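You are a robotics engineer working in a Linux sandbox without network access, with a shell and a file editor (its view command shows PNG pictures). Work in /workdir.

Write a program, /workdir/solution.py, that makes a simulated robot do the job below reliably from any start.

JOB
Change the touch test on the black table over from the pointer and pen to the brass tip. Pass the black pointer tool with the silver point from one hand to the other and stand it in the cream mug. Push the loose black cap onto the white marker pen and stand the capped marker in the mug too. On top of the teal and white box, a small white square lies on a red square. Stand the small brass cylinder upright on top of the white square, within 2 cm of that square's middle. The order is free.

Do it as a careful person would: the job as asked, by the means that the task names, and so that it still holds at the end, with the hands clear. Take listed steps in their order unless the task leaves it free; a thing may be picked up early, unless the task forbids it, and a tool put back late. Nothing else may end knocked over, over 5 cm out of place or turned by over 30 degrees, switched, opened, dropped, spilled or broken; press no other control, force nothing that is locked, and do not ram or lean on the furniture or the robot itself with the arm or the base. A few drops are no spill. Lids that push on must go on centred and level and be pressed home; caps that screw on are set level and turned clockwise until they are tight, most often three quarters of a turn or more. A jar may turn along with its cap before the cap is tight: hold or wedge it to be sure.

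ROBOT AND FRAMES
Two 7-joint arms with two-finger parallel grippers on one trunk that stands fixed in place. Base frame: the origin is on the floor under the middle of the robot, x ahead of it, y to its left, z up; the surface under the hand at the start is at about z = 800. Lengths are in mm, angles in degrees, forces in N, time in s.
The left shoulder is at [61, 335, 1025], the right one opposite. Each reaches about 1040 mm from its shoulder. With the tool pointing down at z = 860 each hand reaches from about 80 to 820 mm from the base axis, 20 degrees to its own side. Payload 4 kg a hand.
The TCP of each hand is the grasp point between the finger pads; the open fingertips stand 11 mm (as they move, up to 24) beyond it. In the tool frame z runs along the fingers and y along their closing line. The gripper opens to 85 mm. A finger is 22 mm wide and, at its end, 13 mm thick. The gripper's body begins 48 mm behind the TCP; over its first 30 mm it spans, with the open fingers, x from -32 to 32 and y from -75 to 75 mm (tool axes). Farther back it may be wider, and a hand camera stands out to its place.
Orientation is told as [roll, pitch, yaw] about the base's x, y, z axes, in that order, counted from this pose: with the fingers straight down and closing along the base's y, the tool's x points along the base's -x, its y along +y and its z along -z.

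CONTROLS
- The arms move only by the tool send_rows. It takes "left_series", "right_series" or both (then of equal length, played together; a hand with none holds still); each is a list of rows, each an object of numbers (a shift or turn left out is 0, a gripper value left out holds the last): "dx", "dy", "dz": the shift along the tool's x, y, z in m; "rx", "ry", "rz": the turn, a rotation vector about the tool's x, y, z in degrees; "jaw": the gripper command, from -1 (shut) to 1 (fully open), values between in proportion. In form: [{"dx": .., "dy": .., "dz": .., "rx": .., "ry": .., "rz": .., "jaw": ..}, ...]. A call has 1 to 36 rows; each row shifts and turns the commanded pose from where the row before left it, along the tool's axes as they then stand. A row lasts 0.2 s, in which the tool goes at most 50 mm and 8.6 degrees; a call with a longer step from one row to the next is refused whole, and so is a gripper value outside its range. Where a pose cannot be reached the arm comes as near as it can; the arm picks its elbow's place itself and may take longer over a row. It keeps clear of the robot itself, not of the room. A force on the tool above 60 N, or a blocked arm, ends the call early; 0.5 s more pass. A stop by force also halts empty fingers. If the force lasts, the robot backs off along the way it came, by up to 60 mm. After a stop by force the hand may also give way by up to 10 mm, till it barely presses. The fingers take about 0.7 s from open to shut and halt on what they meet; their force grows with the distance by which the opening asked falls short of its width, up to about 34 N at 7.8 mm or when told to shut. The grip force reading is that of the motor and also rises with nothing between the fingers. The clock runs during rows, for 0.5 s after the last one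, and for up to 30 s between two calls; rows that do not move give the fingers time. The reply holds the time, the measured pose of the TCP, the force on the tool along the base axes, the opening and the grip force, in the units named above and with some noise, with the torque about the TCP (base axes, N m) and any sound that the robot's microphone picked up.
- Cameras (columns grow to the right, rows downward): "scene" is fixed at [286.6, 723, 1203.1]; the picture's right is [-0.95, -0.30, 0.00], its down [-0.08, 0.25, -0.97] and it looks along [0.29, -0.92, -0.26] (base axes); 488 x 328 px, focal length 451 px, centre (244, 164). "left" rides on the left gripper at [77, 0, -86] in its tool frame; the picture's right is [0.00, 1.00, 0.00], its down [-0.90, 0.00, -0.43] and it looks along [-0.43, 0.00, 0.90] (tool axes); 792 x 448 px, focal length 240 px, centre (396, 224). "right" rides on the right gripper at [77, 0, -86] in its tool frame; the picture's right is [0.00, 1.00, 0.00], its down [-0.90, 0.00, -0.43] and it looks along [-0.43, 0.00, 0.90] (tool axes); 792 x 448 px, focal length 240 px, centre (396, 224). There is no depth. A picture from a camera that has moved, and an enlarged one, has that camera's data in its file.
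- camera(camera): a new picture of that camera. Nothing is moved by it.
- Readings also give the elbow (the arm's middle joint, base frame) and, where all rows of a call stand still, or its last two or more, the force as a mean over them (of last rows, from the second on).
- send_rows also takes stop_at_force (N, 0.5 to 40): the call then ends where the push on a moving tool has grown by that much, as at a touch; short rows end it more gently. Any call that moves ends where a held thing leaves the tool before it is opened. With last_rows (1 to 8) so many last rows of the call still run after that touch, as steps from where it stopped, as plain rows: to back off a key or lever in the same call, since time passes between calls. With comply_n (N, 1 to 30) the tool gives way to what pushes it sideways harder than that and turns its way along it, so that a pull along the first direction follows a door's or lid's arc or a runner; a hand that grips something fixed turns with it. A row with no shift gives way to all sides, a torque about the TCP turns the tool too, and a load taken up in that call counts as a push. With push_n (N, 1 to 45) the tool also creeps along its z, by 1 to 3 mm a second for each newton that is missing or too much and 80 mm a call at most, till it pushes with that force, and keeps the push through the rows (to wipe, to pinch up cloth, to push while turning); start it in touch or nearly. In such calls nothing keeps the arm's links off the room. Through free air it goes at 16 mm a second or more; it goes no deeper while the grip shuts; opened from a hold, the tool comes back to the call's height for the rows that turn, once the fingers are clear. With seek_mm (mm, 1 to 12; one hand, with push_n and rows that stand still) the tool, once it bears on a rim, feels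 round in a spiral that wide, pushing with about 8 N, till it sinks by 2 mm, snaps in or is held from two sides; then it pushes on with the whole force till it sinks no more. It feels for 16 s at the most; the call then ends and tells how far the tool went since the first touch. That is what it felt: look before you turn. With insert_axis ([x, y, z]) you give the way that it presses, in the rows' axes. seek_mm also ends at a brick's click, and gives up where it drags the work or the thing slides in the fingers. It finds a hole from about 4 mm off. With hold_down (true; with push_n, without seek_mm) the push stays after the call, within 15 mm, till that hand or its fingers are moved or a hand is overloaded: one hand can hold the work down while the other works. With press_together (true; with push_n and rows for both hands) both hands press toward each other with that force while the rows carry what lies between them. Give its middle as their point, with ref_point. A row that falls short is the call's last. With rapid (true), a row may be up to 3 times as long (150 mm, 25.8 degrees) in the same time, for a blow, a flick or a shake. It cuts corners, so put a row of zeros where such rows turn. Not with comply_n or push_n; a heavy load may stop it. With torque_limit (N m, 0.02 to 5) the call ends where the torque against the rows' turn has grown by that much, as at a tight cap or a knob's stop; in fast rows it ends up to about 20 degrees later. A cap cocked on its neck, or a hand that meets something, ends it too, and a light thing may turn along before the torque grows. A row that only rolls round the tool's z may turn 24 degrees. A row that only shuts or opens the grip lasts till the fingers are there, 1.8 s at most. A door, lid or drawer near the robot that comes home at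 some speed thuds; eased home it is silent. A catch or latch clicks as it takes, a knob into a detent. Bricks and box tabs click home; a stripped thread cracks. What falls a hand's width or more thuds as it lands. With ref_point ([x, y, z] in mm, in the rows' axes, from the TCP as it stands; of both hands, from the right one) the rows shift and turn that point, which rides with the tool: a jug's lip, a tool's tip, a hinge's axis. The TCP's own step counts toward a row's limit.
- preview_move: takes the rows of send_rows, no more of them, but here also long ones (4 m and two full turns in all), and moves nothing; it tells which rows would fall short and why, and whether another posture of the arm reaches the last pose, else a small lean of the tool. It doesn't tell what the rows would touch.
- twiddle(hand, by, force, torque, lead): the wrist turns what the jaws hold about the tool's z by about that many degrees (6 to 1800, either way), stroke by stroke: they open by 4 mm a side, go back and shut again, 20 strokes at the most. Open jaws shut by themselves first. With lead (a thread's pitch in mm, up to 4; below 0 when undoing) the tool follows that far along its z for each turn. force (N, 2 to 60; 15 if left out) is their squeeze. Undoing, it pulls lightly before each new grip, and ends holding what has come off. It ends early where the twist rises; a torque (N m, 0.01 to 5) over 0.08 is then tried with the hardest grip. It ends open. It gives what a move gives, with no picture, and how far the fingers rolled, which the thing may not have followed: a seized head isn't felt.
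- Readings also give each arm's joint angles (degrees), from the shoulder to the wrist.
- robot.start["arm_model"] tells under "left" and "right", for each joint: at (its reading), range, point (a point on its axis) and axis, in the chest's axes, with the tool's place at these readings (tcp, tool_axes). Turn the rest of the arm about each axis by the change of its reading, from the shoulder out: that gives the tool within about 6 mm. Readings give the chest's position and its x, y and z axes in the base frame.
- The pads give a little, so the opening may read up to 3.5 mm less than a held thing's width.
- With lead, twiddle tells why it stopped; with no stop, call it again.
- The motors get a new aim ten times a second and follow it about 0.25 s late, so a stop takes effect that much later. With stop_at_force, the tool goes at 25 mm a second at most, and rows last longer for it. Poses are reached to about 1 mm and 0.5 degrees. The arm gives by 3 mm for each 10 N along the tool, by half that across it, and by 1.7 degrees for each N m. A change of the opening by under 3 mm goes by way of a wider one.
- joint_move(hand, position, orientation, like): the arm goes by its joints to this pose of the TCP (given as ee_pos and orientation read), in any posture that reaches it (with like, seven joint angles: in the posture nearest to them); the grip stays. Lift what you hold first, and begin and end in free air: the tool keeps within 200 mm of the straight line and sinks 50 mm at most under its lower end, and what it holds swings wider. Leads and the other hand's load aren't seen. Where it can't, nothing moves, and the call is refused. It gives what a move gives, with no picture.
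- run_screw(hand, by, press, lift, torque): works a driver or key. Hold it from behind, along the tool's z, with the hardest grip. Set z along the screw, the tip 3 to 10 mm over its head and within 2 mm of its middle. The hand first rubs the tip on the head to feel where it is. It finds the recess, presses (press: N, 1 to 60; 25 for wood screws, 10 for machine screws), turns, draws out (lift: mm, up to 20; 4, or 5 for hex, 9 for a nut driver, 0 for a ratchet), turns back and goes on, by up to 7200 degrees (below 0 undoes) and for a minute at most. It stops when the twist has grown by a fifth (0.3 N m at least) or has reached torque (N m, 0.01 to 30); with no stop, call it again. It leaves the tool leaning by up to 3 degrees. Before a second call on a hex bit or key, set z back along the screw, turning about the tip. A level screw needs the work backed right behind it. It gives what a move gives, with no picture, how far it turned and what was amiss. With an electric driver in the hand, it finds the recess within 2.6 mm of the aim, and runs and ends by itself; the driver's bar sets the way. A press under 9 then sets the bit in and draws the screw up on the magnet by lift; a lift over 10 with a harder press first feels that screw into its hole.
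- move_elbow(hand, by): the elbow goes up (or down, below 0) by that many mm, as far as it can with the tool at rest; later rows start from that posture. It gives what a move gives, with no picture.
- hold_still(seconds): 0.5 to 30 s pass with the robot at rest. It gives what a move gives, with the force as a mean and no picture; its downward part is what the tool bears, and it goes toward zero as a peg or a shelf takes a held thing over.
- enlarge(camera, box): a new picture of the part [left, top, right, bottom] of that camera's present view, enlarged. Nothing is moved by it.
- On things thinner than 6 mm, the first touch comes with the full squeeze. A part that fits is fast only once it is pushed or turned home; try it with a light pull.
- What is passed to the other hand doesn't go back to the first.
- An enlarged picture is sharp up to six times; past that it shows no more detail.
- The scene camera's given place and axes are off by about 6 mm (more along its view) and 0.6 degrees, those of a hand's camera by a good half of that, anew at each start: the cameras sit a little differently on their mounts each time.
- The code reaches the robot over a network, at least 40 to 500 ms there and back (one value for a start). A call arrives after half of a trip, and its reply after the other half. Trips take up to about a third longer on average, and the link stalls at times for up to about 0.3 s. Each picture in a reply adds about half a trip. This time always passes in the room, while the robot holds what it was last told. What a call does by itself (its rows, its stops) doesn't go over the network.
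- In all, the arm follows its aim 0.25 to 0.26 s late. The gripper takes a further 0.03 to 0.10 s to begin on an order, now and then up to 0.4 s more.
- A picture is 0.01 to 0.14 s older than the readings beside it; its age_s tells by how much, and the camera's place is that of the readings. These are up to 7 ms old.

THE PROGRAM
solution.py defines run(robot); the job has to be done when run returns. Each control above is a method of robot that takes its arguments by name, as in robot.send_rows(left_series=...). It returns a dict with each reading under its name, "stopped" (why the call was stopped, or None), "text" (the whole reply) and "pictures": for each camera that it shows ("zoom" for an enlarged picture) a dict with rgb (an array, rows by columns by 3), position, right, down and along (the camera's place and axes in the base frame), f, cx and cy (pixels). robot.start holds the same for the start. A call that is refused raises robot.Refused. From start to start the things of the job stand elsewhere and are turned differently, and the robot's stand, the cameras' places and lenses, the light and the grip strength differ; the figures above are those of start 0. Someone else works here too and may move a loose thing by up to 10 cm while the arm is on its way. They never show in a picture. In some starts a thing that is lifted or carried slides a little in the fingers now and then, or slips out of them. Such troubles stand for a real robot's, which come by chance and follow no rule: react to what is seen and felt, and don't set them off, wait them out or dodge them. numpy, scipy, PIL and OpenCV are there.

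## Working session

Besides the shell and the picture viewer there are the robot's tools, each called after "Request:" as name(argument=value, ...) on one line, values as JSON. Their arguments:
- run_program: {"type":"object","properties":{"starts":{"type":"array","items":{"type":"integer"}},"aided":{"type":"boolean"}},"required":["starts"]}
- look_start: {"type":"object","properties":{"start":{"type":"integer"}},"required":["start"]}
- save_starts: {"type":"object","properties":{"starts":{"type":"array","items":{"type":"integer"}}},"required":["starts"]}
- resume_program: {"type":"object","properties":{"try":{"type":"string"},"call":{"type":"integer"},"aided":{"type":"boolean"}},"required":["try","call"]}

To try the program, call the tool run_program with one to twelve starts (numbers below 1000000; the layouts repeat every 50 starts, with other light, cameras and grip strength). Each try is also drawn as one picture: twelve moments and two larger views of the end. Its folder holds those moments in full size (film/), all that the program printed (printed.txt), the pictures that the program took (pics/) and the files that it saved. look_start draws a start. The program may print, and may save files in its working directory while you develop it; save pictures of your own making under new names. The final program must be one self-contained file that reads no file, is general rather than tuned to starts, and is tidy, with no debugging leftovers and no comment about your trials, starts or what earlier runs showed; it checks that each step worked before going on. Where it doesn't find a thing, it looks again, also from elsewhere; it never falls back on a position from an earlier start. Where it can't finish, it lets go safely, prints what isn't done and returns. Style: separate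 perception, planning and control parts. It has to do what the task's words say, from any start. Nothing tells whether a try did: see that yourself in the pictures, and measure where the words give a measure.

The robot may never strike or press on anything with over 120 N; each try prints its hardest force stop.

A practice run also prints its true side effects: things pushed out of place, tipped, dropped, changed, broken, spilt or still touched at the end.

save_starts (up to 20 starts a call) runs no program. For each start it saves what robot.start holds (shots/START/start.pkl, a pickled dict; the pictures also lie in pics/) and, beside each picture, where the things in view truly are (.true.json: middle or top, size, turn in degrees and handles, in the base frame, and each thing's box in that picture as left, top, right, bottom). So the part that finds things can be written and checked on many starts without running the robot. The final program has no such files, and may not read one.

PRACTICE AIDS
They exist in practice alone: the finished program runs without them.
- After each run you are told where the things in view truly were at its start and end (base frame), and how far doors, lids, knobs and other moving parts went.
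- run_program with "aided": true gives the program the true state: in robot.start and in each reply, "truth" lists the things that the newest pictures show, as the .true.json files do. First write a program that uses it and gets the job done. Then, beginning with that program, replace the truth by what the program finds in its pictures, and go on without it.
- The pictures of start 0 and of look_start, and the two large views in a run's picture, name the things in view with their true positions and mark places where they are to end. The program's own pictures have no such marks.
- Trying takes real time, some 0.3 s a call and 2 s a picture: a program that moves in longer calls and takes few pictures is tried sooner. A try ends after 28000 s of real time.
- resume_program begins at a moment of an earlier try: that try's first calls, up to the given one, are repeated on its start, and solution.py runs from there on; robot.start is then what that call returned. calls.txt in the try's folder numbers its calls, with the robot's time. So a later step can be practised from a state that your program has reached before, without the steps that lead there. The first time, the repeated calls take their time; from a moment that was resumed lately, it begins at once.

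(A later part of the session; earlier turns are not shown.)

```bash
cd /workdir; cat parts/22_shapes.py parts/24_fit.py
```

```text
# --- what the things look like ---------------------------------------------------------

def ring(z, radius, facing, weight=1.0, count=16):
    """Outline samples (point, tangent, two face normals, weight) of a rim about the z axis."""
    radial = heading(np.arange(count) * 360.0 / count)
    return [(radius * n + z * Z, np.cross(Z, n), n, facing * Z, weight) for n in radial]


def face_ring(z, radius, facing, weight=1.0, count=16):
    """Outline samples of a circle that lies in an end face and shows only from that end."""
    return [(point, tangent, face, face, weight) for point, tangent, _, face, _ in ring(z, radius, facing, count=count)]


def edge(start, end, normals, count, weight=1.0):
    """Outline samples of the straight edge between two faces."""
    start, end = np.array(start, float), np.array(end, float)
    return [(start + (end - start) * (k + 0.5) / count, unit(end - start), *normals, weight) for k in range(count)]


def lid(half_x, half_y, count):
    """Outline samples of a rectangular top face at z = 0."""
    corners = [(half_x, half_y, 0), (-half_x, half_y, 0), (-half_x, -half_y, 0), (half_x, -half_y, 0)]
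    return [s for a, b in zip(corners, corners[1:] + corners[:1]) for s in edge(a, b, (Z, Z), count)]


def flanks(z0, r0, z1, r1, count, weight=1.0):
    """Samples (z, radius, slope, side, weight) of the two flanks of a cylinder or cone."""
    return [(z0 + (z1 - z0) * t, r0 + (r1 - r0) * t, (r1 - r0) / (z1 - z0), side, weight)
            for t in (np.arange(count) + 0.5) / count for side in (-1, 1)]


def on_axis(tint, *distances):
    return [(tint, (0, 0, z)) for z in distances]


def pointer_body():
    """Edges of the pointer's chamfered body and of the screws in its face."""
    section = np.array([(11, 8.5, 0), (7.5, 12, 0), (-7.5, 12, 0), (-11, 8.5, 0),
                        (-11, -8.5, 0), (-7.5, -12, 0), (7.5, -12, 0), (11, -8.5, 0)], float)
    normals = unit(np.cross(np.roll(section, -1, 0) - section, Z))
    samples = [(point, tangent, -Z, -Z, weight) for point, tangent, _, _, weight in lid(7.5, 8.5, 3)]
    for k, corner in enumerate(section):
        following, normal = section[(k + 1) % 8], normals[k]
        samples += edge(corner + 3.5 * Z, corner + 66.5 * Z, (normals[k - 1], normal), 6, 0.7)
        samples += edge(corner + 3.5 * Z, following + 3.5 * Z, (normal - Z, normal), 2, 0.7)
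        samples += edge(corner + 66.5 * Z, following + 66.5 * Z, (normal + Z, normal), 2, 0.5)
    face = turn(Y, 90)[:3, :3]
    for z in (14.5, 49.5):
        samples += [(face @ p + (11, 0, z), face @ t, X, X, w) for p, t, _, _, w in ring(0, 3.4, 1, 0.7, 6)]
    return samples


def ramp(value, zero, one):
    return np.clip((value - zero) / (one - zero), 0.0, 1.0)


TINTS = {
    "dark": lambda r, g, b: ramp(g, 190, 130) * ramp((r - b) / (r + b + 40), 0.25, 0.15),
    "white": lambda r, g, b: ramp(np.minimum(g, b + 40), 90, 150),
    "steel": lambda r, g, b: ramp(np.minimum(g, b + 20), 60, 120),
    "brass": lambda r, g, b: np.maximum(ramp((np.minimum(r, 1.2 * g) - b) / (r + b + 30), 0.08, 0.22),
                                        0.7 * ramp(np.minimum(r, g), 190, 220)),
    "red": lambda r, g, b: ramp(r - np.maximum(g, b), 8, 30),
}


class Shape:
    """A thing's outline and colours in its own frame; z runs from its back end to its front end."""

    def __init__(self, name, length, radius, edges, limbs=(), tints=(), rests=(), solids=None):
        self.name, self.length, self.radius, self.rests = name, length, radius, rests
        self.points, self.tangents, self.normal_a, self.normal_b, self.weights = map(np.array, zip(*edges))
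        self.limbs = np.array(limbs, float).reshape(-1, 5)
        self.tints = {name: np.array([p for t, p in tints if t == name], float) for name in sorted({t for t, _ in tints})}
        self.solids = solids or [(0.0, length, radius)]
        self.reversal = make_pose(length * Z) @ turn(X, 180)

    def middle(self, pose):
        return along(pose, self.length / 2)

    def outline(self, eyes):
        """Points, tangents and weights of the outline as seen from each eye (own frame)."""
        n = len(eyes)
        seen = [eyes @ normal.T > np.sum(normal * self.points, -1) for normal in (self.normal_a, self.normal_b)]
        z, radius, slope, side, weight = self.limbs.T
        cosine = (radius + slope * (eyes[:, 2:] - z)) / (np.hypot(eyes[:, :1], eyes[:, 1:2]) + 1e-6)
        radial = heading(bearing(eyes)[:, None] + side * np.degrees(np.arccos(np.clip(cosine, -1, 1))))
        points = np.concatenate([np.tile(self.points, (n, 1, 1)), radial * radius[:, None] + z[:, None] * Z], 1)
        tangents = np.concatenate([np.tile(self.tangents, (n, 1, 1)), radial * slope[:, None] + Z], 1)
        weights = np.concatenate([(seen[0] | seen[1]) * self.weights, (np.abs(cosine) < 1) * weight], 1)
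        return points, tangents, weights


@dataclass
class Rest:
    """A way to rest: the pose over the origin of the support, and how its look repeats with yaw."""
    pose: np.ndarray
    level: float
    period: float


def lying(length, radius, period=360):
    return Rest(make_pose((-length / 2, 0, radius), turn(Y, 90)[:3, :3] @ turn(Z, 180)[:3, :3]), radius, period)


def standing(length):
    return Rest(make_pose((0, 0, length), WORKING_AXES), length, 0)


def flat(height, period):
    return Rest(make_pose((0, 0, height)), height, period)


MUG_BORE, MUG_DEPTH = 35.5, 87.0
BARREL_END = 100.0
BARREL_EDGES = ring(0, 5.5, -1, 0.5) + ring(12.5, 8.3, 0) + ring(BARREL_END, 8.3, 0)
BARREL_LIMBS = flanks(4, 7.8, 12, 7.8, 2) + flanks(13, 8.5, 99, 8.5, 10)
BARREL_TINTS = on_axis("white", 22, 28, 34, 56, 78, 84, 90) + on_axis("dark", 3, 110)

POINTER = Shape("pointer", 118.0, 12.0, pointer_body() + ring(78.5, 7.5, 0, 0.5, 12),
                flanks(70, 8, 78, 8, 2) + flanks(80, 4, 99.5, 4, 4, 1.5) + flanks(99.5, 4, 118, 0.9, 4, 1.5),
                on_axis("dark", 4, 26, 32, 38, 60) + on_axis("steel", 76, 88, 94, 100, 106),
                [lying(118, 11)], [(0, 70, 12.5), (70, 79, 8), (79, 118, 4)])
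MARKER = Shape("marker", 129.0, 8.5, BARREL_EDGES + ring(122, 3, 1, 0.5, 8) + face_ring(BARREL_END, 6.3, 1, 0.5),
               BARREL_LIMBS + flanks(102, 6.3, 115.5, 6.3, 4, 1.5) + flanks(115.5, 6.3, 122, 3, 2, 1.5)
               + flanks(122, 1.7, 129, 0.8, 2), BARREL_TINTS, [lying(129, 8.5)], [(0, 100, 8.5), (100, 129, 6)])
CAPPED = Shape("capped marker", 142.0, 9.0, BARREL_EDGES + ring(142, 9, 1),
               BARREL_LIMBS + flanks(102, 9.1, 141, 9.1, 7, 1.5), BARREL_TINTS + on_axis("dark", 130),
               [lying(142, 8.8)])
CAP = Shape("cap", 42.0, 9.1, ring(0, 9.0, -1, 1.0, 24) + ring(42, 9.1, 1, 0.7, 24) + face_ring(42, 6.3, 1, 0.7),
            flanks(1, 9.1, 42, 9.1, 7),
            on_axis("dark", 2, 14, 28, 40), [standing(42), lying(42, 9.1, 180)])
BRASS = Shape("brass cylinder", 40.0, 12.5, ring(0, 12.3, -1, 1.0, 24) + ring(40, 12.3, 1, 0.7, 24),
              flanks(1, 12.5, 39, 12.5, 6), on_axis("brass", 1, 8, 16, 24, 32), [standing(40), lying(40, 12.5, 180)])
MUG = Shape("mug", 95.0, 39.5, ring(0, 39.5, -1, 1.0, 36) + ring(0, 35.7, -1, 0.5, 36), flanks(5, 39.5, 85, 39, 6),
            [("white", 37.5 * n) for n in heading(np.arange(0, 360, 30))], [standing(95)])
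BOX = Shape("box", 0.0, 200.0, lid(111, 165, 16),
            tints=[("white", (x, y, 0)) for x in (-100, 0, 100) for y in (-150, -75, 75, 150)], rests=[flat(80, 180)])
RED_SQUARE = Shape("red square", 0.0, 28.0, lid(19.5, 19.5, 8),
                   tints=[("red", (x, y, 0)) for x in (-16.5, 16.5) for y in (-16.5, -8, 8, 16.5)]
                   + [("red", (x, y, 0)) for x in (-8, 8) for y in (-16.5, 16.5)], rests=[flat(12, 90)])
WHITE_SQUARE = Shape("white square", 0.0, 18.0, lid(12.3, 12.3, 8),
                     tints=[("white", (x, y, 0)) for x in (-9, 0, 9) for y in (-9, 0, 9)], rests=[flat(5, 90)])


# --- fitting shapes to pictures --------------------------------------------------------

def edge_field(rgb):
    """Edge direction (as cosine and sine of twice its angle) times a saturating strength."""
    image = blur(np.sqrt(rgb.astype(np.float32) + 15), 0.8)
    grey = image.mean(-1, keepdims=True)
    image = np.concatenate([grey, 0.35 * (image - grey)], -1)
    gx, gy = cv2.Sobel(image, cv2.CV_32F, 1, 0) / 8, cv2.Sobel(image, cv2.CV_32F, 0, 1) / 8
    xx, yy, xy = (gx * gx).sum(-1), (gy * gy).sum(-1), (gx * gy).sum(-1)
    strength = np.sqrt(xx + yy) + 1e-6
    floor = 0.7 * blur(strength, 4.0) + 1.2 * np.median(strength) + 0.005
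    return np.stack([xx - yy, 2 * xy], -1) / (strength * (strength + floor))[..., None]


def doubled(du, dv):
    """Cosine and sine of twice the angle of the normal to the direction (du, dv)."""
    return np.stack([dv * dv - du * du, -2 * du * dv], -1) / (du * du + dv * dv + 1e-12)[..., None]


def tint_of(name, rgb):
    return TINTS[name](*np.moveaxis(rgb.astype(np.float32), -1, 0))


def view_score(shape, poses, view, grain, tinted=True):
    """How well one view shows the shape at each pose, from 0 to 1."""
    points, tangents, weights = shape.outline(apply(inverse(poses), [view.eye])[:, 0])
    points = apply(poses, points)
    pixels = view.project(points)
    steps = view.project(points + 0.5 * tangents @ np.swapaxes(poses[:, :3, :3], 1, 2)) - pixels
    level = int(np.clip(np.round(np.log2(grain / view.pixel_size(points[:, 0].mean(0)))), 0, 4))
    fits = np.sum(sample(view.edges(level), pixels / 2 ** level) * doubled(steps[..., 0], steps[..., 1]), -1)
    shown = weights * view.shows(points)
    score = np.sum(shown * fits, -1) / np.maximum(shown.sum(-1), 0.6 * weights.sum(-1) + 1e-6)
    for name, spots in shape.tints.items() if tinted else ():
        spots = apply(poses, spots)
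        clear = view.shows(spots)
        match = np.sum(clear * tint_of(name, sample(view.rgb, view.project(spots))), -1)
        score = score * (0.3 + 0.7 * (match + 0.1) / (clear.sum(-1) + 0.1))
    return score


def score_poses(shape, poses, views, grain, holder=None):
    """Joint score of poses; with a holder they are meant in that hand's tool frame."""
    scores = [np.concatenate([view_score(shape, view.hands[holder][0] @ part if holder else part, view, grain, not holder)
                              for part in np.array_split(poses, 1 + len(poses) // 400)]) for view in views]
    return np.sort(scores, 0)[::-1][:max(2, (len(views) + 1) // 2)].mean(0)


def refine(shape, pose, views, pivot, motions, reach, finest, holder=None, pull=0.0):
    """The best (pose, score) within reach of a pose, searched from coarse to fine.

    Each row of motions is a shift and a turn about the pivot for one mm of one freedom;
    pull is the score that is given up for straying as far as the reach.
    """
    motions = np.array(motions, float)
    centres = np.zeros((1, len(motions)))
    count = 3 if len(motions) <= 3 else 1
    step = reach / count
    while True:
        offsets = np.stack(grid(*[np.arange(-count, count + 1.0) * step] * len(motions)), -1)
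        trials = np.unique((centres[:, None] + offsets).reshape(-1, len(motions)).round(3), axis=0)
        poses = shifted(turned_about(pose, pivot, trials @ motions[:, 3:]), trials @ motions[:, :3])
        scores = score_poses(shape, poses, views, max(0.6 * step, finest), holder)
        order = np.argsort(pull * np.linalg.norm(trials, axis=1) / reach - scores)
        if step <= finest:
            return poses[order[0]], float(scores[order[0]])
        centres, step, count = trials[order[:4]], step / 2, 1


def shift_along(axis):
    return [*axis, 0, 0, 0]


def turn_about(axis, lever):
    return [0, 0, 0, *np.degrees(axis / lever)]


def best_fit(fits):
    return max(fits, key=lambda fit: fit[1], default=(None, 0.0))


def views_of(shape, pose, views, most=6):
    """The views that show a thing best."""
    points = apply(pose, shape.points)
    showing = [view for view in views if view.shows(points).mean() > 0.4]
    return sorted(showing, key=lambda view: view.pixel_size(points[0]))[:most]


def fit_resting(shape, pose, views, reach=6.0, finest=0.5):
    """Refine the pose of a thing that rests on a level support."""
    views = views_of(shape, pose, views)
    if not views:
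        return pose, 0.0
    motions = [shift_along(X), shift_along(Y)]
    if shape.length == 0 or abs(pose[2, 2]) < 0.9:
        motions.append(turn_about(Z, max(shape.length / 2, shape.radius)))
    return refine(shape, pose, views, shape.middle(pose), motions, reach, finest)


def fit_held(shape, grip, views, holder):
    """Refine the pose of a thing in a tool frame; between the pads it can slide and swivel, and little else."""
    lever = max(0.4 * shape.length, 35.0)
    free = [shift_along(X), shift_along(Z), turn_about(Y, lever)]
    slight = [shift_along(Y), turn_about(np.cross(Y, grip[:3, 2]), lever)]
    starts = [grip] + [refine(shape, grip, views, 15 * Z, free, reach, 1.5, holder, pull=0.002 * reach)[0]
                       for reach in (6.0, 12.0, 24.0)]
    fits = [refine(shape, start, views, 15 * Z, free + slight, 1.0, 0.5, holder) for start in starts]
    return max(fits, key=lambda fit: fit[1] - 0.002 * distance_between(fit[0], grip))


def fit_in_mug(shape, mug, views):
    """The best (pose, score) of a thing that stands on the mug's floor and leans on its wall."""
    x, y, lean_to, rim = grid(np.arange(-28, 29, 7), np.arange(-28, 29, 7), np.arange(0, 360, 15), (0.55, 1.0))
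    feet = along(mug, MUG_DEPTH - 2) + np.outer(x, X) + np.outer(y, Y)
    down = unit(feet - mug[:3, 3] - heading(lean_to) * rim[:, None] * (MUG_BORE - shape.radius))
    poses = make_pose(feet - shape.length * down, rotation(swing(down)) @ rotation(lean_to[:, None] * Z) @ WORKING_AXES)
    poses = poses[np.hypot(x, y) < MUG_BORE - 2]
    poses = np.concatenate([poses, poses @ shape.reversal])
    fits = []
    for pose in poses[np.argsort(-score_poses(shape, poses, views, 2.0))[:5]]:
        motions = [shift_along(X), shift_along(Y), turn_about(X, 60), turn_about(Y, 60), turn_about(pose[:3, 2], 8)]
        fits.append(refine(shape, pose, views, shape.middle(pose), motions, 2.0, 0.6))
    return best_fit(fits)


def propose(shape, rest, views, area, support, count, step=2.0):
    """Likely poses of a resting thing, by matching its top view to level maps of the views."""
    margin = max(shape.length / 2 if rest.period else 0, shape.radius) + 3 * step
    half = int(margin / step)
    points = level_grid(np.add(area, np.array([-1, 1, -1, 1]) * half * step), support + rest.level, step)
    maps, cover = 0.0, 0.0
    for view in views:
        shrink = int(np.clip(np.log2(step / view.pixel_size(points.mean((0, 1)))), 0, 2))
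        rgb = sample(blur(view.rgb, 0.5 * 2 ** shrink), view.project(points))
        seen = cv2.erode(view.shows(points).astype(np.float32), np.ones((3, 3), np.uint8))[..., None]
        maps = maps + seen * np.dstack([edge_field(rgb)] + [tint_of(name, rgb) for name in shape.tints])
        cover = cover + seen
    size = [fft.next_fast_len(n, real=True) for n in points.shape[:2]]
    spectra = fft.rfft2(np.moveaxis(blur((maps / (cover + 0.5)).astype(np.float32), 0.6), -1, 0), size)

    def respond(channel, spots, weights):
        kernel = np.zeros((2 * half + 1, 2 * half + 1), np.float32)
        np.add.at(kernel, tuple(half - np.round(spots[:, :2] / step).astype(int).T), weights)
        return fft.irfft2(spectra[channel] * fft.rfft2(kernel, size), size)[2 * half:len(points), 2 * half:len(points[0])]

    spots, tangents, weights = (a[0] for a in shape.outline(apply(inverse(rest.pose), [1000 * Z])))
    yaws = np.arange(0, rest.period, np.degrees(3 * step / margin)) if rest.period else [0.0]
    responses = []
    for yaw in yaws:
        pose = turn(Z, yaw) @ rest.pose
        direction = tangents @ pose[:3, :3].T
        wanted = doubled(direction[:, 1], direction[:, 0]) * (weights / weights.sum())[:, None]
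        response = sum(respond(k, apply(pose, spots), wanted[:, k]) for k in (0, 1))
        for k, tinted in enumerate(shape.tints.values()):
            response = response * (0.1 + respond(2 + k, apply(pose, tinted), 1 / len(tinted)))
        responses.append(response)
    best, best_yaw = np.max(responses, 0).astype(np.float32), np.argmax(responses, 0)
    poses = []
    for _ in range(count):
        i, j = np.unravel_index(best.argmax(), best.shape)
        place = points[i + half, j + half] - rest.level * Z
        poses.append(make_pose(place) @ turn(Z, yaws[best_yaw[i, j]]) @ rest.pose)
        cv2.circle(best, (int(j), int(i)), int(12 / step), -1.0, -1)
    return poses


def search(shape, views, area, support=TABLE_Z, count=6):
    """Candidates (pose, score) for a thing that rests in any of its ways within an area."""
    return [fit_resting(shape, pose, views, finest=1.0)
            for rest in shape.rests for pose in propose(shape, rest, views, area, support, count)]


def around(point, reach):
    return point[0] - reach, point[0] + reach, point[1] - reach, point[1] + reach


def handle_bearing(mug, views):
    """The direction in which the mug's handle stands out."""
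    bearings = np.arange(0, 360, 5.0)
    arch = [(52, 78), (62, 75), (69, 66), (72, 52), (66, 36)]
    foot = along(mug, MUG.length)
    points = np.stack([foot + r * heading(bearings) + z * Z for r, z in arch], 1)
    votes, cover = 0.0, 1.0
    for view in views:
        seen = view.shows(points)
        votes = votes + np.sum(seen * (1 - tint_of("white", sample(view.rgb, view.project(points)))), -1)
        cover = cover + seen.sum(-1)
    darkness = (votes + 0.5) / cover
    return bearings[np.argmin(darkness + 0.5 * (np.roll(darkness, 1) + np.roll(darkness, -1)))]
```

```bash
cd /workdir; cat parts/30_space.py parts/32_plans.py
```

```text
# ======================================================================================
# Planning
# ======================================================================================

# --- what an arm can reach -------------------------------------------------------------

SHOULDER = {hand: np.array([61.0, 335.0 * SIDE[hand], 1025.0]) for hand in HANDS}
UPPER_ARM, FOREARM, WRIST_TO_TCP = 420.8, 314.5, 309.5


def elbow_and_wrist(hand, tools):
    """Where elbow and wrist are at these tool poses, with the elbow up."""
    wrist = along(tools, -WRIST_TO_TCP)
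    span = np.linalg.norm(wrist - SHOULDER[hand], axis=-1, keepdims=True)
    out = (wrist - SHOULDER[hand]) / span
    ahead = np.clip((UPPER_ARM ** 2 - FOREARM ** 2 + span ** 2) / (2 * span), 0, UPPER_ARM)
    return SHOULDER[hand] + ahead * out + np.sqrt(UPPER_ARM ** 2 - ahead ** 2) * unit(Z - out * out[..., 2:]), wrist


def twist_of(hand, tools):
    """The twist of tool poses, counted through the range that the wrist can turn."""
    upright = np.swapaxes(rotation(swing(tools[..., :3, 2])), -1, -2) @ tools[..., :3, :3]
    middle = -20.0 * SIDE[hand]
    return wrap(bearing(upright[..., :3, 0]) - middle) + middle


def strain(hand, tools, slack=1.0):
    """A cost that grows toward the arm's limits and is infinite beyond them."""
    elbow, wrist = elbow_and_wrist(hand, tools)
    reach, forearm, pointing = wrist - SHOULDER[hand], unit(wrist - elbow), tools[..., :3, 2]
    span = np.linalg.norm(reach, axis=-1)
    elbow_axis = unit(np.cross(-Z, reach))
    hinge = np.cross(pointing, forearm)
    backward = np.maximum(-np.sum(hinge * elbow_axis, -1), 0.0)
    roll = angle_between(hinge + (backward[..., None] + 0.3) * elbow_axis, tools[..., :3, 1])
    ahead = np.sum((elbow - SHOULDER[hand]) * unit(reach * (1, 1, 0)), -1)
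    shares = np.stack([(span - 600) / 122, (420 - span) / 140, (angle_between(forearm, pointing) - 80) / 33,
                       (roll - 50) / 95, (np.abs(twist_of(hand, tools) + 20 * SIDE[hand]) - 70) / 85,
                       (120 - ahead) / 170, (np.abs(bearing(reach)) - 50) / 50, backward / 0.9,
                       (angle_between(-Z, pointing) - 55) / 50])
    return np.where(shares.max(0) < slack, np.sum(np.maximum(shares, 0) ** 2, 0), np.inf)


# --- obstacles -------------------------------------------------------------------------

class Solid:
    """An obstacle about a pose: a box with these half sizes or, given a bore, a tube along z."""

    def __init__(self, pose, half, bore=None, margin=0.0):
        self.pose, self.half, self.bore, self.margin = pose, np.array(half, float), bore, margin

    def distance(self, points):
        x, y, z = np.moveaxis(np.abs((points - self.pose[:3, 3]) @ self.pose[:3, :3]), -1, 0)
        if self.bore is None:
            gaps = [x - self.half[0], y - self.half[1], z - self.half[2]]
        else:
            radius = np.hypot(x, y)
            gaps = [np.maximum(radius - self.half[0], self.bore - radius), z - self.half[2]]
        outside = np.sqrt(sum(np.maximum(gap, 0) ** 2 for gap in gaps))
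        return outside + np.minimum(functools.reduce(np.maximum, gaps), 0) - self.margin


def block(pose, low, high, margin=0.0):
    low, high = np.array(low, float), np.array(high, float)
    return Solid(pose @ make_pose((low + high) / 2), (high - low) / 2, margin=margin)


def rod(start, end, radius, bore=-np.inf, margin=0.0):
    start, end = np.array(start, float), np.array(end, float)
    pose = make_pose((start + end) / 2, rotation(swing(end - start)))
    return Solid(pose, (radius, radius, np.linalg.norm(end - start) / 2), bore, margin)


def thing_solids(shape, pose, margin=3.0):
    return [rod(along(pose, z0), along(pose, z1), radius, margin=margin) for z0, z1, radius in shape.solids]


def mug_solids(mug, handle):
    outward = make_pose(mug[:3, 3]) @ turn(Z, handle)
    return [rod(mug[:3, 3], along(mug, MUG.length), MUG.radius, MUG_BORE, 3.0),
            block(outward, (38, -7, -80), (78, 7, -12), 4.0)]


def rig_solids(box):
    """The box and the rig that is built round it, measured from the middle of the box's top."""
    rods = [((32, -8, 347), (32, -8, 800), 45),                  # hanging camera
            ((-15, 65, 440), (-15, 65, 600), 80),                # lamp head
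            ((5, 211, -80), (5, 211, 45), 45),                   # lamp foot and arms
            ((5, 211, 35), (-92, 353, 315), 25), ((-92, 353, 315), (-35, 159, 484), 25),
            ((55, -2, 505), (233, -94, 130), 20),                # the camera's lead
            ((233, -94, 130), (251, -57, 29), 12), ((251, -57, 29), (169, 79, -76), 12),
            ((377, 23, -80), (377, 23, 20), 135),                # cable coils
            ((367, -487, -80), (367, -487, 31), 130)]
    blocks = [((-111, -165, -80), (111, 165, 0)),                # the box itself
              ((137, -97, -80), (500, 200, -68)),                # the lead's loop on the table
              ((184, -540, -80), (300, -430, -10)),              # the coil's plug
              ((-350, -1200, -80), (400, -780, 120))]            # control panel and tray
    return ([rod(*apply(box, (start, end)), radius, margin=5.0) for start, end, radius in rods]
            + [block(box, low, high, 4.0) for low, high in blocks])


@dataclass
class Load:
    """A thing in a hand; grip is its pose in the tool frame."""
    shape: Shape
    grip: np.ndarray


CAMERA_BOXES = np.array([((30, -22, -128), (110, 22, -72)), ((0, -52, -200), (88, 52, -146))], float)


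def hand_solids(tool, opening, load=None):
    solids = [block(tool, low, high, 2.0) for low, high in np.vstack([hand_boxes(opening), CAMERA_BOXES])]
    solids.append(rod(along(tool, -150), along(tool, -WRIST_TO_TCP - 50), 55))
    return solids + (thing_solids(load.shape, tool @ load.grip) if load else [])


def arm_solids(hand, tool, opening, load=None, elbow=None):
    guess, wrist = elbow_and_wrist(hand, tool)
    elbow = guess if elbow is None else elbow
    return hand_solids(tool, opening, load) + [rod(wrist, elbow, 55), rod(elbow, SHOULDER[hand], 55)]


@functools.lru_cache(None)
def bare_hand_spheres(opening):
    spheres = [(0, 0, z, 52) for z in np.arange(-150, -320, -40)]
    for low, high in np.vstack([hand_boxes(opening), CAMERA_BOXES]):
        radius = np.min(high - low) / 2
        counts = np.ceil((high - low - 2 * radius) / (1.4 * radius)).astype(int) + 1
        centres = zip(*grid(*map(np.linspace, low + radius, high - radius, counts)))
        spare = 0.0 if high[2] > 0 else 3.0
        spheres += [(*c, radius + spare) for c in centres] + [(*c, spare) for c in box_corners(low, high)]
    return np.array(spheres, float)


def hand_spheres(opening, load=None):
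    """The hand and what it holds as spheres (x, y, z, radius) in the tool frame."""
    spheres = bare_hand_spheres(round(opening))
    if load is None:
        return spheres
    beads = [(*along(load.grip, z), radius) for z0, z1, radius in load.shape.solids
             for z in np.linspace(z0 + 0.7 * radius, z1 - 0.7 * radius, int((z1 - z0) / radius) + 1)]
    return np.vstack([spheres, beads])


def table_gap(tools, spheres):
    return np.min(tools[..., 2, :3] @ spheres[:, :3].T - spheres[:, 3], -1) + tools[..., 2, 3] - TABLE_Z


def clearance(tools, spheres, solids, hand=None, far=40.0):
    """The least gap between the spheres at each tool pose and the solids; with a hand, its arm counts too."""
    if tools.ndim > 3:
        return np.stack([clearance(part, spheres, solids, hand, far) for part in tools])
    centres, radii = apply(tools, spheres[:, :3]), spheres[:, 3]
    if hand:
        elbow, wrist = elbow_and_wrist(hand, tools)
        forearm = np.stack([wrist + share * (elbow - wrist) for share in (0.25, 0.5, 0.75, 1.0)], -2)
        centres, radii = np.concatenate([centres, forearm], -2), np.append(radii, [55, 60, 60, 60])
    gaps = np.full(centres.shape[:-1], far)
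    for solid in solids:
        near = solid.distance(tools[..., :3, 3]) < (650 if hand else 450)
        if near.any():
            gaps[near] = np.minimum(gaps[near], solid.distance(centres[near]) - radii)
    return gaps.min(-1)


def crowding(gap, comfort=20.0):
    """A cost that grows as a gap closes and is infinite once it has."""
    return np.where(gap > 0, 1.5 * np.maximum(1 - gap / comfort, 0) ** 2, np.inf)


class Scene:
    """What is known of where the things rest and what the hands hold."""

    def __init__(self):
        self.poses = {}        # resting things
        self.loads = {}        # by hand
        self.last_seen = {}    # a point for each thing that has gone astray
        self.handle = 0.0

    def holder(self, shape):
        return next((hand for hand, load in self.loads.items() if load.shape is shape), None)

    def solids_of(self, shape):
        pose = self.poses[shape]
        if shape is BOX:
            return rig_solids(pose)
        if shape is MUG:
            return mug_solids(pose, self.handle)
        if shape is WHITE_SQUARE:
            return [block(pose, (-20, -20, -17), (20, 20, 0), 3.0)]
        return thing_solids(shape, pose)

    def solids(self, without=None):
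        return [solid for shape in self.poses if shape is not without for solid in self.solids_of(shape)]


# --- ways through free air -------------------------------------------------------------

HOME = {hand: tool_pose((465, 300 * SIDE[hand], 950), 15, -30 * SIDE[hand], -30 * SIDE[hand]) for hand in HANDS}


def glide(hand, waypoints, step=35.0, turn_step=8.0):
    """Closely spaced poses through the waypoints, along which lean and twist change evenly."""
    poses = [waypoints[0]]
    for ends in map(np.array, zip(waypoints, waypoints[1:])):
        state = np.column_stack([ends[:, :3, 3], swing(ends[:, :3, 2]), twist_of(hand, ends)])
        change = state[1] - state[0]
        turning = np.linalg.norm(change[3:6]) + abs(change[6])
        count = int(max(np.linalg.norm(change[:3]) / step, turning / turn_step)) + 1
        states = state[0] + np.linspace(0, 1, count + 1)[1:, None] * change
        poses.extend(make_pose(states[:, :3], rotation(states[:, 3:6]) @ rotation(states[:, 6:] * Z) @ WORKING_AXES))
    return np.array(poses)


def routes(hand, start, goal, spheres, solids):
    """Lists of waypoints that lead clear from start to goal, the best first."""
    def raised(pose, z):
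        return shifted(pose, max(z - pose[2, 3], 0) * Z)

    options = [[start, goal]]
    for z in (930, 990, 1050, 1110):
        up, over = raised(start, z), raised(goal, z)
        options += [[start, up, over, goal], [start, up, raised(HOME[hand], z), over, goal],
                    [start, up, make_pose(over[:3, 3], up[:3, :3]), over, goal],
                    [start, up, make_pose(up[:3, 3], over[:3, :3]), over, goal]]
    costs = []
    for waypoints in options:
        poses = glide(hand, waypoints, 15.0, 4.0)
        gaps = np.minimum(clearance(poses, spheres, solids, hand), table_gap(poses, spheres) + 5)
        gaps = gaps + max(1 - gaps[0], 0) * (distance_between(poses, start) < 40)
        awkward = np.minimum(strain(hand, poses, slack=1.08), 20).max()
        costs.append(len(poses) / 80 + crowding(gaps.min(), 30) + crowding(gaps, 40).mean() + awkward / 4)
    return [options[k] for k in np.argsort(costs) if np.isfinite(costs[k])]


# --- choosing where a hand goes --------------------------------------------------------

@dataclass
class Plan:
    """A hand pauses at hover and then works at tool; grip is that of a thing which it is to take."""
    hand: str
    cost: float
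    hover: np.ndarray
    tool: np.ndarray
    opening: float = None
    grip: np.ndarray = None
    partner: "Plan" = None


def best_first(costs, further, batch=200, most=6000):
    """(index, cost) in about rising order; the further, dearer cost is worked out batch by batch."""
    order = np.argsort(costs)[:min(np.isfinite(costs).sum(), most)]
    waiting = []
    for start in range(0, len(order), batch):
        indices = order[start:start + batch]
        waiting = sorted(waiting + [w for w in zip(costs[indices] + further(indices), indices) if np.isfinite(w[0])])
        while waiting and waiting[0][0] < costs[indices[-1]] + 0.4 * (1 + start / batch):
            yield waiting.pop(0)[::-1]
    yield from (w[::-1] for w in waiting)


def backed_off(tools, distance):
    """Tool poses drawn back halfway between their own axis and straight up."""
    return shifted(tools, distance * unit(Z - tools[..., :3, 2]))


def rolls_of(shape):
    return np.arange(0, 360, 90 if shape is POINTER else 15)


def grasps(shape, stations, slants, favourite, sides=(0, 180)):
    """Tool poses in a thing's frame with their costs.

    The pads meet the axis at a station, a depth behind the fingertips; the tool is slanted
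    against the axis, and its camera is toward the back end (side 0) or the front end (180).
    """
    station, slant, depth, side, roll = grid(stations, slants, (-2, 0, 2, 4, 6.5, 9, 12), sides, rolls_of(shape))
    overlap = depth * np.sin(np.radians(slant)) + 11 * np.abs(np.cos(np.radians(slant)))
    frames = (turn(Z, roll) @ make_pose(np.outer(station, Z)) @ turn(Y, slant) @ turn(Z, side)
              @ make_pose(np.outer(depth - fingertip(2 * shape.radius), Z)))
    costs = ((station - favourite[0]) / 25) ** 2 + ((slant - favourite[1]) / 45) ** 2 + (12 - depth) / 12
    firm = overlap > (1.5 if shape is POINTER else 3.5)
    return frames[firm], (costs + np.maximum(6.5 - overlap, 0) / 4)[firm]


def from_either_end(shape, choices):
    frames, costs = choices
    return np.concatenate([frames, shape.reversal @ frames]), np.tile(costs, 2)


END_SLANTS = (30, 40, 50, 60)
ANY_SLANTS = (20, 30, 40, 50, 60, 75, 90, 105, 120, 130, 140, 150, 160)
POINTER_FRONT = grasps(POINTER, (48, 56), ANY_SLANTS[2:-2], (56, 95))
POINTER_BUTT = grasps(POINTER, (12,), END_SLANTS, (12, 45))
MARKER_MIDDLE = grasps(MARKER, (30, 45, 58), (60, 75, 90, 105), (55, 85), sides=(180,))
CAP_END = grasps(CAP, (10,), (15, 25, 35, 45, 55), (10, 35))
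CAPPED_END = from_either_end(CAPPED, grasps(CAPPED, (16,), END_SLANTS, (16, 45)))
BRASS_END = from_either_end(BRASS, grasps(BRASS, (15,), END_SLANTS, (15, 42)))
ANYHOW = {POINTER: grasps(POINTER, (14, 28, 42, 56), ANY_SLANTS, (42, 90)),
          MARKER: grasps(MARKER, (20, 50, 80), ANY_SLANTS, (55, 90)),
          CAPPED: grasps(CAPPED, (40, 71, 102), ANY_SLANTS, (71, 90)),
          CAP: grasps(CAP, (12, 21, 30), ANY_SLANTS, (15, 75)),
          BRASS: grasps(BRASS, (12, 20, 28), ANY_SLANTS, (20, 90))}
REGRASP_COST = 2.5


def pick_plans(scene, hand, now, shape, choices):
    """Ways to pick up a resting thing. Closing askew, the fingers turn and roll a lying thing into line."""
    pose, width = scene.poses[shape], 2 * shape.radius
    frames, costs = choices
    askew = abs(pose[2, 2]) < 0.5
    usable = np.flatnonzero(table_gap(pose @ frames, hand_spheres(width)) > 1.5)
    index, skew, roll, spare = grid(usable, np.arange(-45, 46, 15) if askew else (0,),
                                    (-15, 0, 15) if askew and shape is POINTER else (0,), (14, 26, 56))
    frames, openings = frames[index.astype(int)], width + spare
    tools = turned_about(pose @ turn(Z, roll) @ frames, along(pose @ frames, fingertip(width) - 8), np.outer(skew, Z))
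    hovers = backed_off(tools, 70)
    costs = (costs[index.astype(int)] + (skew / 30) ** 2 + 0.4 * (spare < 20) + 0.2 * (spare > 30)
             + 12 * tools[:, 2, 1] ** 2 + distance_between(hovers, now) / 1500
             + np.maximum(strain(hand, tools), strain(hand, hovers)))
    beside = openings / 2 * np.cos(np.radians(skew)) - 11 * np.abs(np.sin(np.radians(skew))) - shape.radius
    costs += crowding(beside - 3, 4.0)
    solids, itself = scene.solids(without=shape), thing_solids(shape, pose, margin=1.0)

    def further(indices):
        extra = np.zeros(len(indices))
        for opening in np.unique(openings[indices]):
            group = openings[indices] == opening
            way = np.stack([backed_off(tools[indices[group]], distance) for distance in (0, 20, 45, 70)])
            spheres = hand_spheres(opening)
            extra[group] = (crowding(clearance(way, spheres, solids, hand).min(0))
                            + crowding(clearance(way[:2], spheres, itself).min(0), 3.0)
                            + crowding(table_gap(way[0], spheres) - 1.5, 2.0) / 3)
        return extra

    for k, cost in best_first(costs, further):
        yield Plan(hand, cost, hovers[k], tools[k], openings[k], inverse(frames[k]))


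def put_plans(scene, hand, now, load, goals, costs, rise):
    """Ways to lower a held thing by rise to one of the goal poses and to draw the hand back."""
    width = 2 * load.shape.radius
    loaded, opened = hand_spheres(width, load), hand_spheres(width + 16)
    tools = goals @ inverse(load.grip)
    short = np.maximum(-table_gap(tools, hand_spheres(width)), 0)
    tools = shifted(tools, np.outer(short, Z))
    hovers = shifted(tools, rise * Z)
    costs = (costs + np.maximum(strain(hand, tools), strain(hand, hovers)) + distance_between(hovers, now) / 500
             + np.where(short < 15, short / 3, np.inf))
    solids = scene.solids()

    def further(indices):
        down = np.stack([shifted(tools[indices], z * Z) for z in np.linspace(10, rise, 2 + int(rise / 30))])
        back = np.stack([backed_off(tools[indices], distance) for distance in (0, 60)])
        return (crowding(clearance(down, loaded, solids, hand).min(0), 10.0)
                + crowding(clearance(back, opened, solids, hand).min(0)))

    for k, cost in best_first(costs, further, batch=120):
        yield Plan(hand, cost, hovers[k], tools[k], width + 16)


def upright_goals(load, feet, leans):
    """Poses that stand a held thing on its free end at each foot with its lean, at all yaws."""
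    shape, front_down = load.shape, load.grip[2, 2] > 0
    index, yaw = grid(range(len(feet)), np.arange(0, 360, 10))
    index = index.astype(int)
    goals = make_pose(feet[index], rotation(leans[index])) @ turn(Z, yaw) @ standing(shape.length).pose
    return (goals if front_down else goals @ shape.reversal), index


def fit_to_stand(hand, shape, choices, foot):
    """The grasps, each with the least strain of standing the thing at foot added to its cost."""
    frames, costs = choices
    goals = make_pose(foot) @ turn(Z, np.arange(0, 360, 15)) @ standing(shape.length).pose
    upended = np.where(frames[:, 2:3, 2:3] > 0, frames, shape.reversal @ frames)
    camera_low = upended[:, 2, 0] > 0
    return frames, costs + strain(hand, goals @ upended[:, None]).min(1) + 0.7 * camera_low


def square_goals(scene, load):
    goals, index = upright_goals(load, scene.poses[WHITE_SQUARE][None, :3, 3], np.zeros((1, 3)))
    return goals, np.zeros(len(index))


def mug_goals(scene, load, avoided=()):
    """Poses in the mug that lean toward its wall, away from the spots where the thing was stopped."""
    side, offset, lean = grid(np.arange(0, 360, 30), (4, 10, 16, 22), (0, 4, 8))
    feet = along(scene.poses[MUG], MUG_DEPTH) + heading(side) * offset[:, None]
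    costs = (8 - lean) / 20 + sum(2 * (np.linalg.norm((feet - spot)[:, :2], axis=1) < 12) for spot in avoided)
    fits = offset + MUG_DEPTH * np.tan(np.radians(lean)) + load.shape.radius < MUG_BORE - 4
    goals, index = upright_goals(load, feet[fits], (np.cross(Z, heading(side)) * lean[:, None])[fits])
    return goals, costs[fits][index]


def room_round(scene, points):
    """How far it is from points on the table to whatever stands there."""
    column = np.array([(0, 0, 15, 0), (0, 0, 60, 0)], float)
    return clearance(make_pose(points), column, scene.solids(), far=200.0)


def table_goals(scene, taker, load, choices):
    """Poses on free parts of the table from which a hand can take the thing up again in a chosen way."""
    shape, (frames, prices) = load.shape, choices
    x, y, yaw = grid((440, 500, 560, 620, 680), np.arange(-300, 121, 60), np.arange(0, 360, 15))
    places = make_pose(np.column_stack([x, y, np.full(len(x), TABLE_Z)])) @ turn(Z, yaw)
    room = 2 * crowding(room_round(scene, places[:, :3, 3]) - shape.length / 2, 70)
    goals, costs = [], []
    for rest in shape.rests:
        tools = shifted(rest.pose, TABLE_Z * Z) @ frames
        level = (table_gap(tools, hand_spheres(2 * shape.radius)) > 1.5) & (np.abs(tools[:, 2, 1]) < 0.1)
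        few = np.flatnonzero(level)[np.argsort(prices[level])[:12]]
        again = np.min(strain(taker, (places @ rest.pose)[:, None] @ frames[few]) + prices[few], 1, initial=5.0)
        for roll in rolls_of(shape) if rest.period else (0,):
            goals.append(places @ rest.pose @ turn(Z, roll))
            costs.append(again + room)
    return np.concatenate(goals), np.concatenate(costs)


def meeting_tools(scene, holder):
    """Tool poses low over a free part of the table between the arms, with their costs."""
    x, y = grid((420, 470, 520), np.arange(-150, 101, 50))
    spots = np.column_stack([x, y, np.full(len(x), TABLE_Z)])
    prices = np.abs(x - 470) / 300 + np.abs(y) / 200 + 2 * np.maximum(1 - room_round(scene, spots) / 130, 0)
    spot, height, tilt, azimuth, twist = grid(np.argsort(prices)[:2], (110, 170), np.arange(15, 91, 15),
                                              np.arange(-120, 121, 20), np.arange(-135, 136, 15))
    spot = spot.astype(int)
    tools = tool_pose(spots[spot] + np.outer(height, Z), tilt, azimuth, twist)
    costs = strain(holder, tools) + (height - 110) / 150 + 3 * np.maximum(tools[:, 2, 1] ** 2 - 0.5, 0)
    best = np.argsort(costs)[:2500]
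    return tools[best], costs[best]


def meeting_plans(scene, holder, load, choices, backs, opening, brought=None):
    """Ways for the other hand, open that wide or bringing a load, to meet a held thing in the air.

    The choices are its tool poses in the thing's frame, and backs the shifts from them to its hover.
    """
    partner, (frames, prices) = OTHER[holder], choices
    width, spheres = 2 * load.shape.radius, hand_spheres(opening)
    near, off = load.grip @ frames, load.grip @ shifted(frames, backs)
    in_the_way = hand_solids(np.eye(4), width + 16) + hand_solids(make_pose(-30 * Z), width + 16)
    prices = prices + crowding(clearance(np.stack([near, (near + off) / 2, off]), spheres, in_the_way).min(0))
    kept = np.argsort(prices)[:min(np.isfinite(prices).sum(), 32)]

    tools, own = meeting_tools(scene, holder)
    meets = tools[:, None] @ near[kept]
    apart = (along(tools, -WRIST_TO_TCP)[:, None, 1] - along(meets, -WRIST_TO_TCP)[..., 1]) * SIDE[holder]
    costs = (own[:, None] + prices[kept] + strain(partner, meets) + crowding(apart - 150, 280)).ravel()
    solids = scene.solids()

    def poses_of(indices):
        tool, choice = tools[indices // len(kept)], kept[indices % len(kept)]
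        return tool, tool @ near[choice], tool @ off[choice]

    def further(indices):
        tool, meet, hover = poses_of(indices)
        extra = strain(partner, hover) / 2 + strain(holder, tool @ make_pose(-70 * Z)) / 2
        for hand, poses, body in ((holder, tool, hand_spheres(width, load)), (partner, meet, spheres),
                                  (partner, hover, hand_spheres(opening, brought))):
            extra += crowding(np.minimum(clearance(poses, body, solids, hand), table_gap(poses, body)) - 10, 30)
        return extra

    for k, cost in best_first(costs, further, batch=120):
        tool, meet, hover = poses_of(k)
        yield Plan(holder, cost, tool, tool, partner=Plan(partner, cost, hover, meet, opening, inverse(meet) @ tool @ load.grip))


def handover_plans(scene, giver, load):
    frames, costs = fit_to_stand(OTHER[giver], POINTER, POINTER_BUTT, along(scene.poses[MUG], MUG_DEPTH))
    return meeting_plans(scene, giver, load, (frames, costs), -60 * frames[:, :3, 2], 2 * POINTER.radius + 22)


CAP_STANDOFF = 38.0


def seated(roll):
    """The cap's pose on the marker."""
    return make_pose(CAPPED.length * Z) @ turn(Z, roll) @ turn(X, 180)


def peek_shift(tools, axis):
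    """From where the cap is home to beside the nib, so that the cap hand's camera sees the marker past the cap."""
    return CAP_STANDOFF * axis - 35 * unit(tools[..., :3, 0] - (tools[..., :3, 0] @ axis)[..., None] * axis)


def capping_plans(scene, holder, marker, cap):
    frames = seated(rolls_of(CAP)) @ inverse(cap.grip)
    in_line = np.abs((marker.grip @ frames)[:, 1, 1])    # crossed hands see each other's load from the side
    return meeting_plans(scene, holder, marker, (frames, 3 * in_line ** 2), peek_shift(frames, Z), 2 * CAP.radius, cap)


def look_plans(hand, now, point, spheres, solids, screens, facing=None, used=(), steepest=80):
    """Poses from which the hand's camera sees a point past the screens.

    It should look along facing (either way), if that is given, and not from an eye used before.
    """
    tilt, azimuth, twist, distance = grid(np.arange(5, steepest, 12.5), np.arange(-180, 180, 20),
                                          np.arange(-90, 91, 30), (220, 300, 400))
    tools = tool_pose(np.zeros(3), tilt, azimuth, twist)
    eyes = point - distance[:, None] * tools[:, :3, 2]
    tools = shifted(tools, eyes - tools[:, :3, :3] @ CAMERA_PLACE)
    costs = (strain(hand, tools) + distance / 300 + distance_between(tools, now) / 700
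             + crowding(table_gap(tools, spheres) - 30, 40))
    if facing is not None:
        costs += 3 * (1 - np.abs(tools[:, :3, 2] @ facing))
    for eye in used:
        costs += 3 * np.maximum(1 - angle_between(eyes - point, eye - point) / 50, 0)

    def further(indices):
        sight = np.array([(*(CAMERA_PLACE + reach * Z), 8.0) for reach in np.arange(40, 380, 12)])
        hidden = [clearance(tools[k][None], sight[sight[:, 2] - CAMERA_PLACE[2] < distance[k] - 50], screens)[0] < 0
                  for k in indices]
        return crowding(clearance(tools[indices], spheres, solids, hand, 60.0) - 15, 40) + 3.0 * np.array(hidden)

    for k, cost in best_first(costs, further, batch=80):
        yield Plan(hand, cost, tools[k], tools[k])
```

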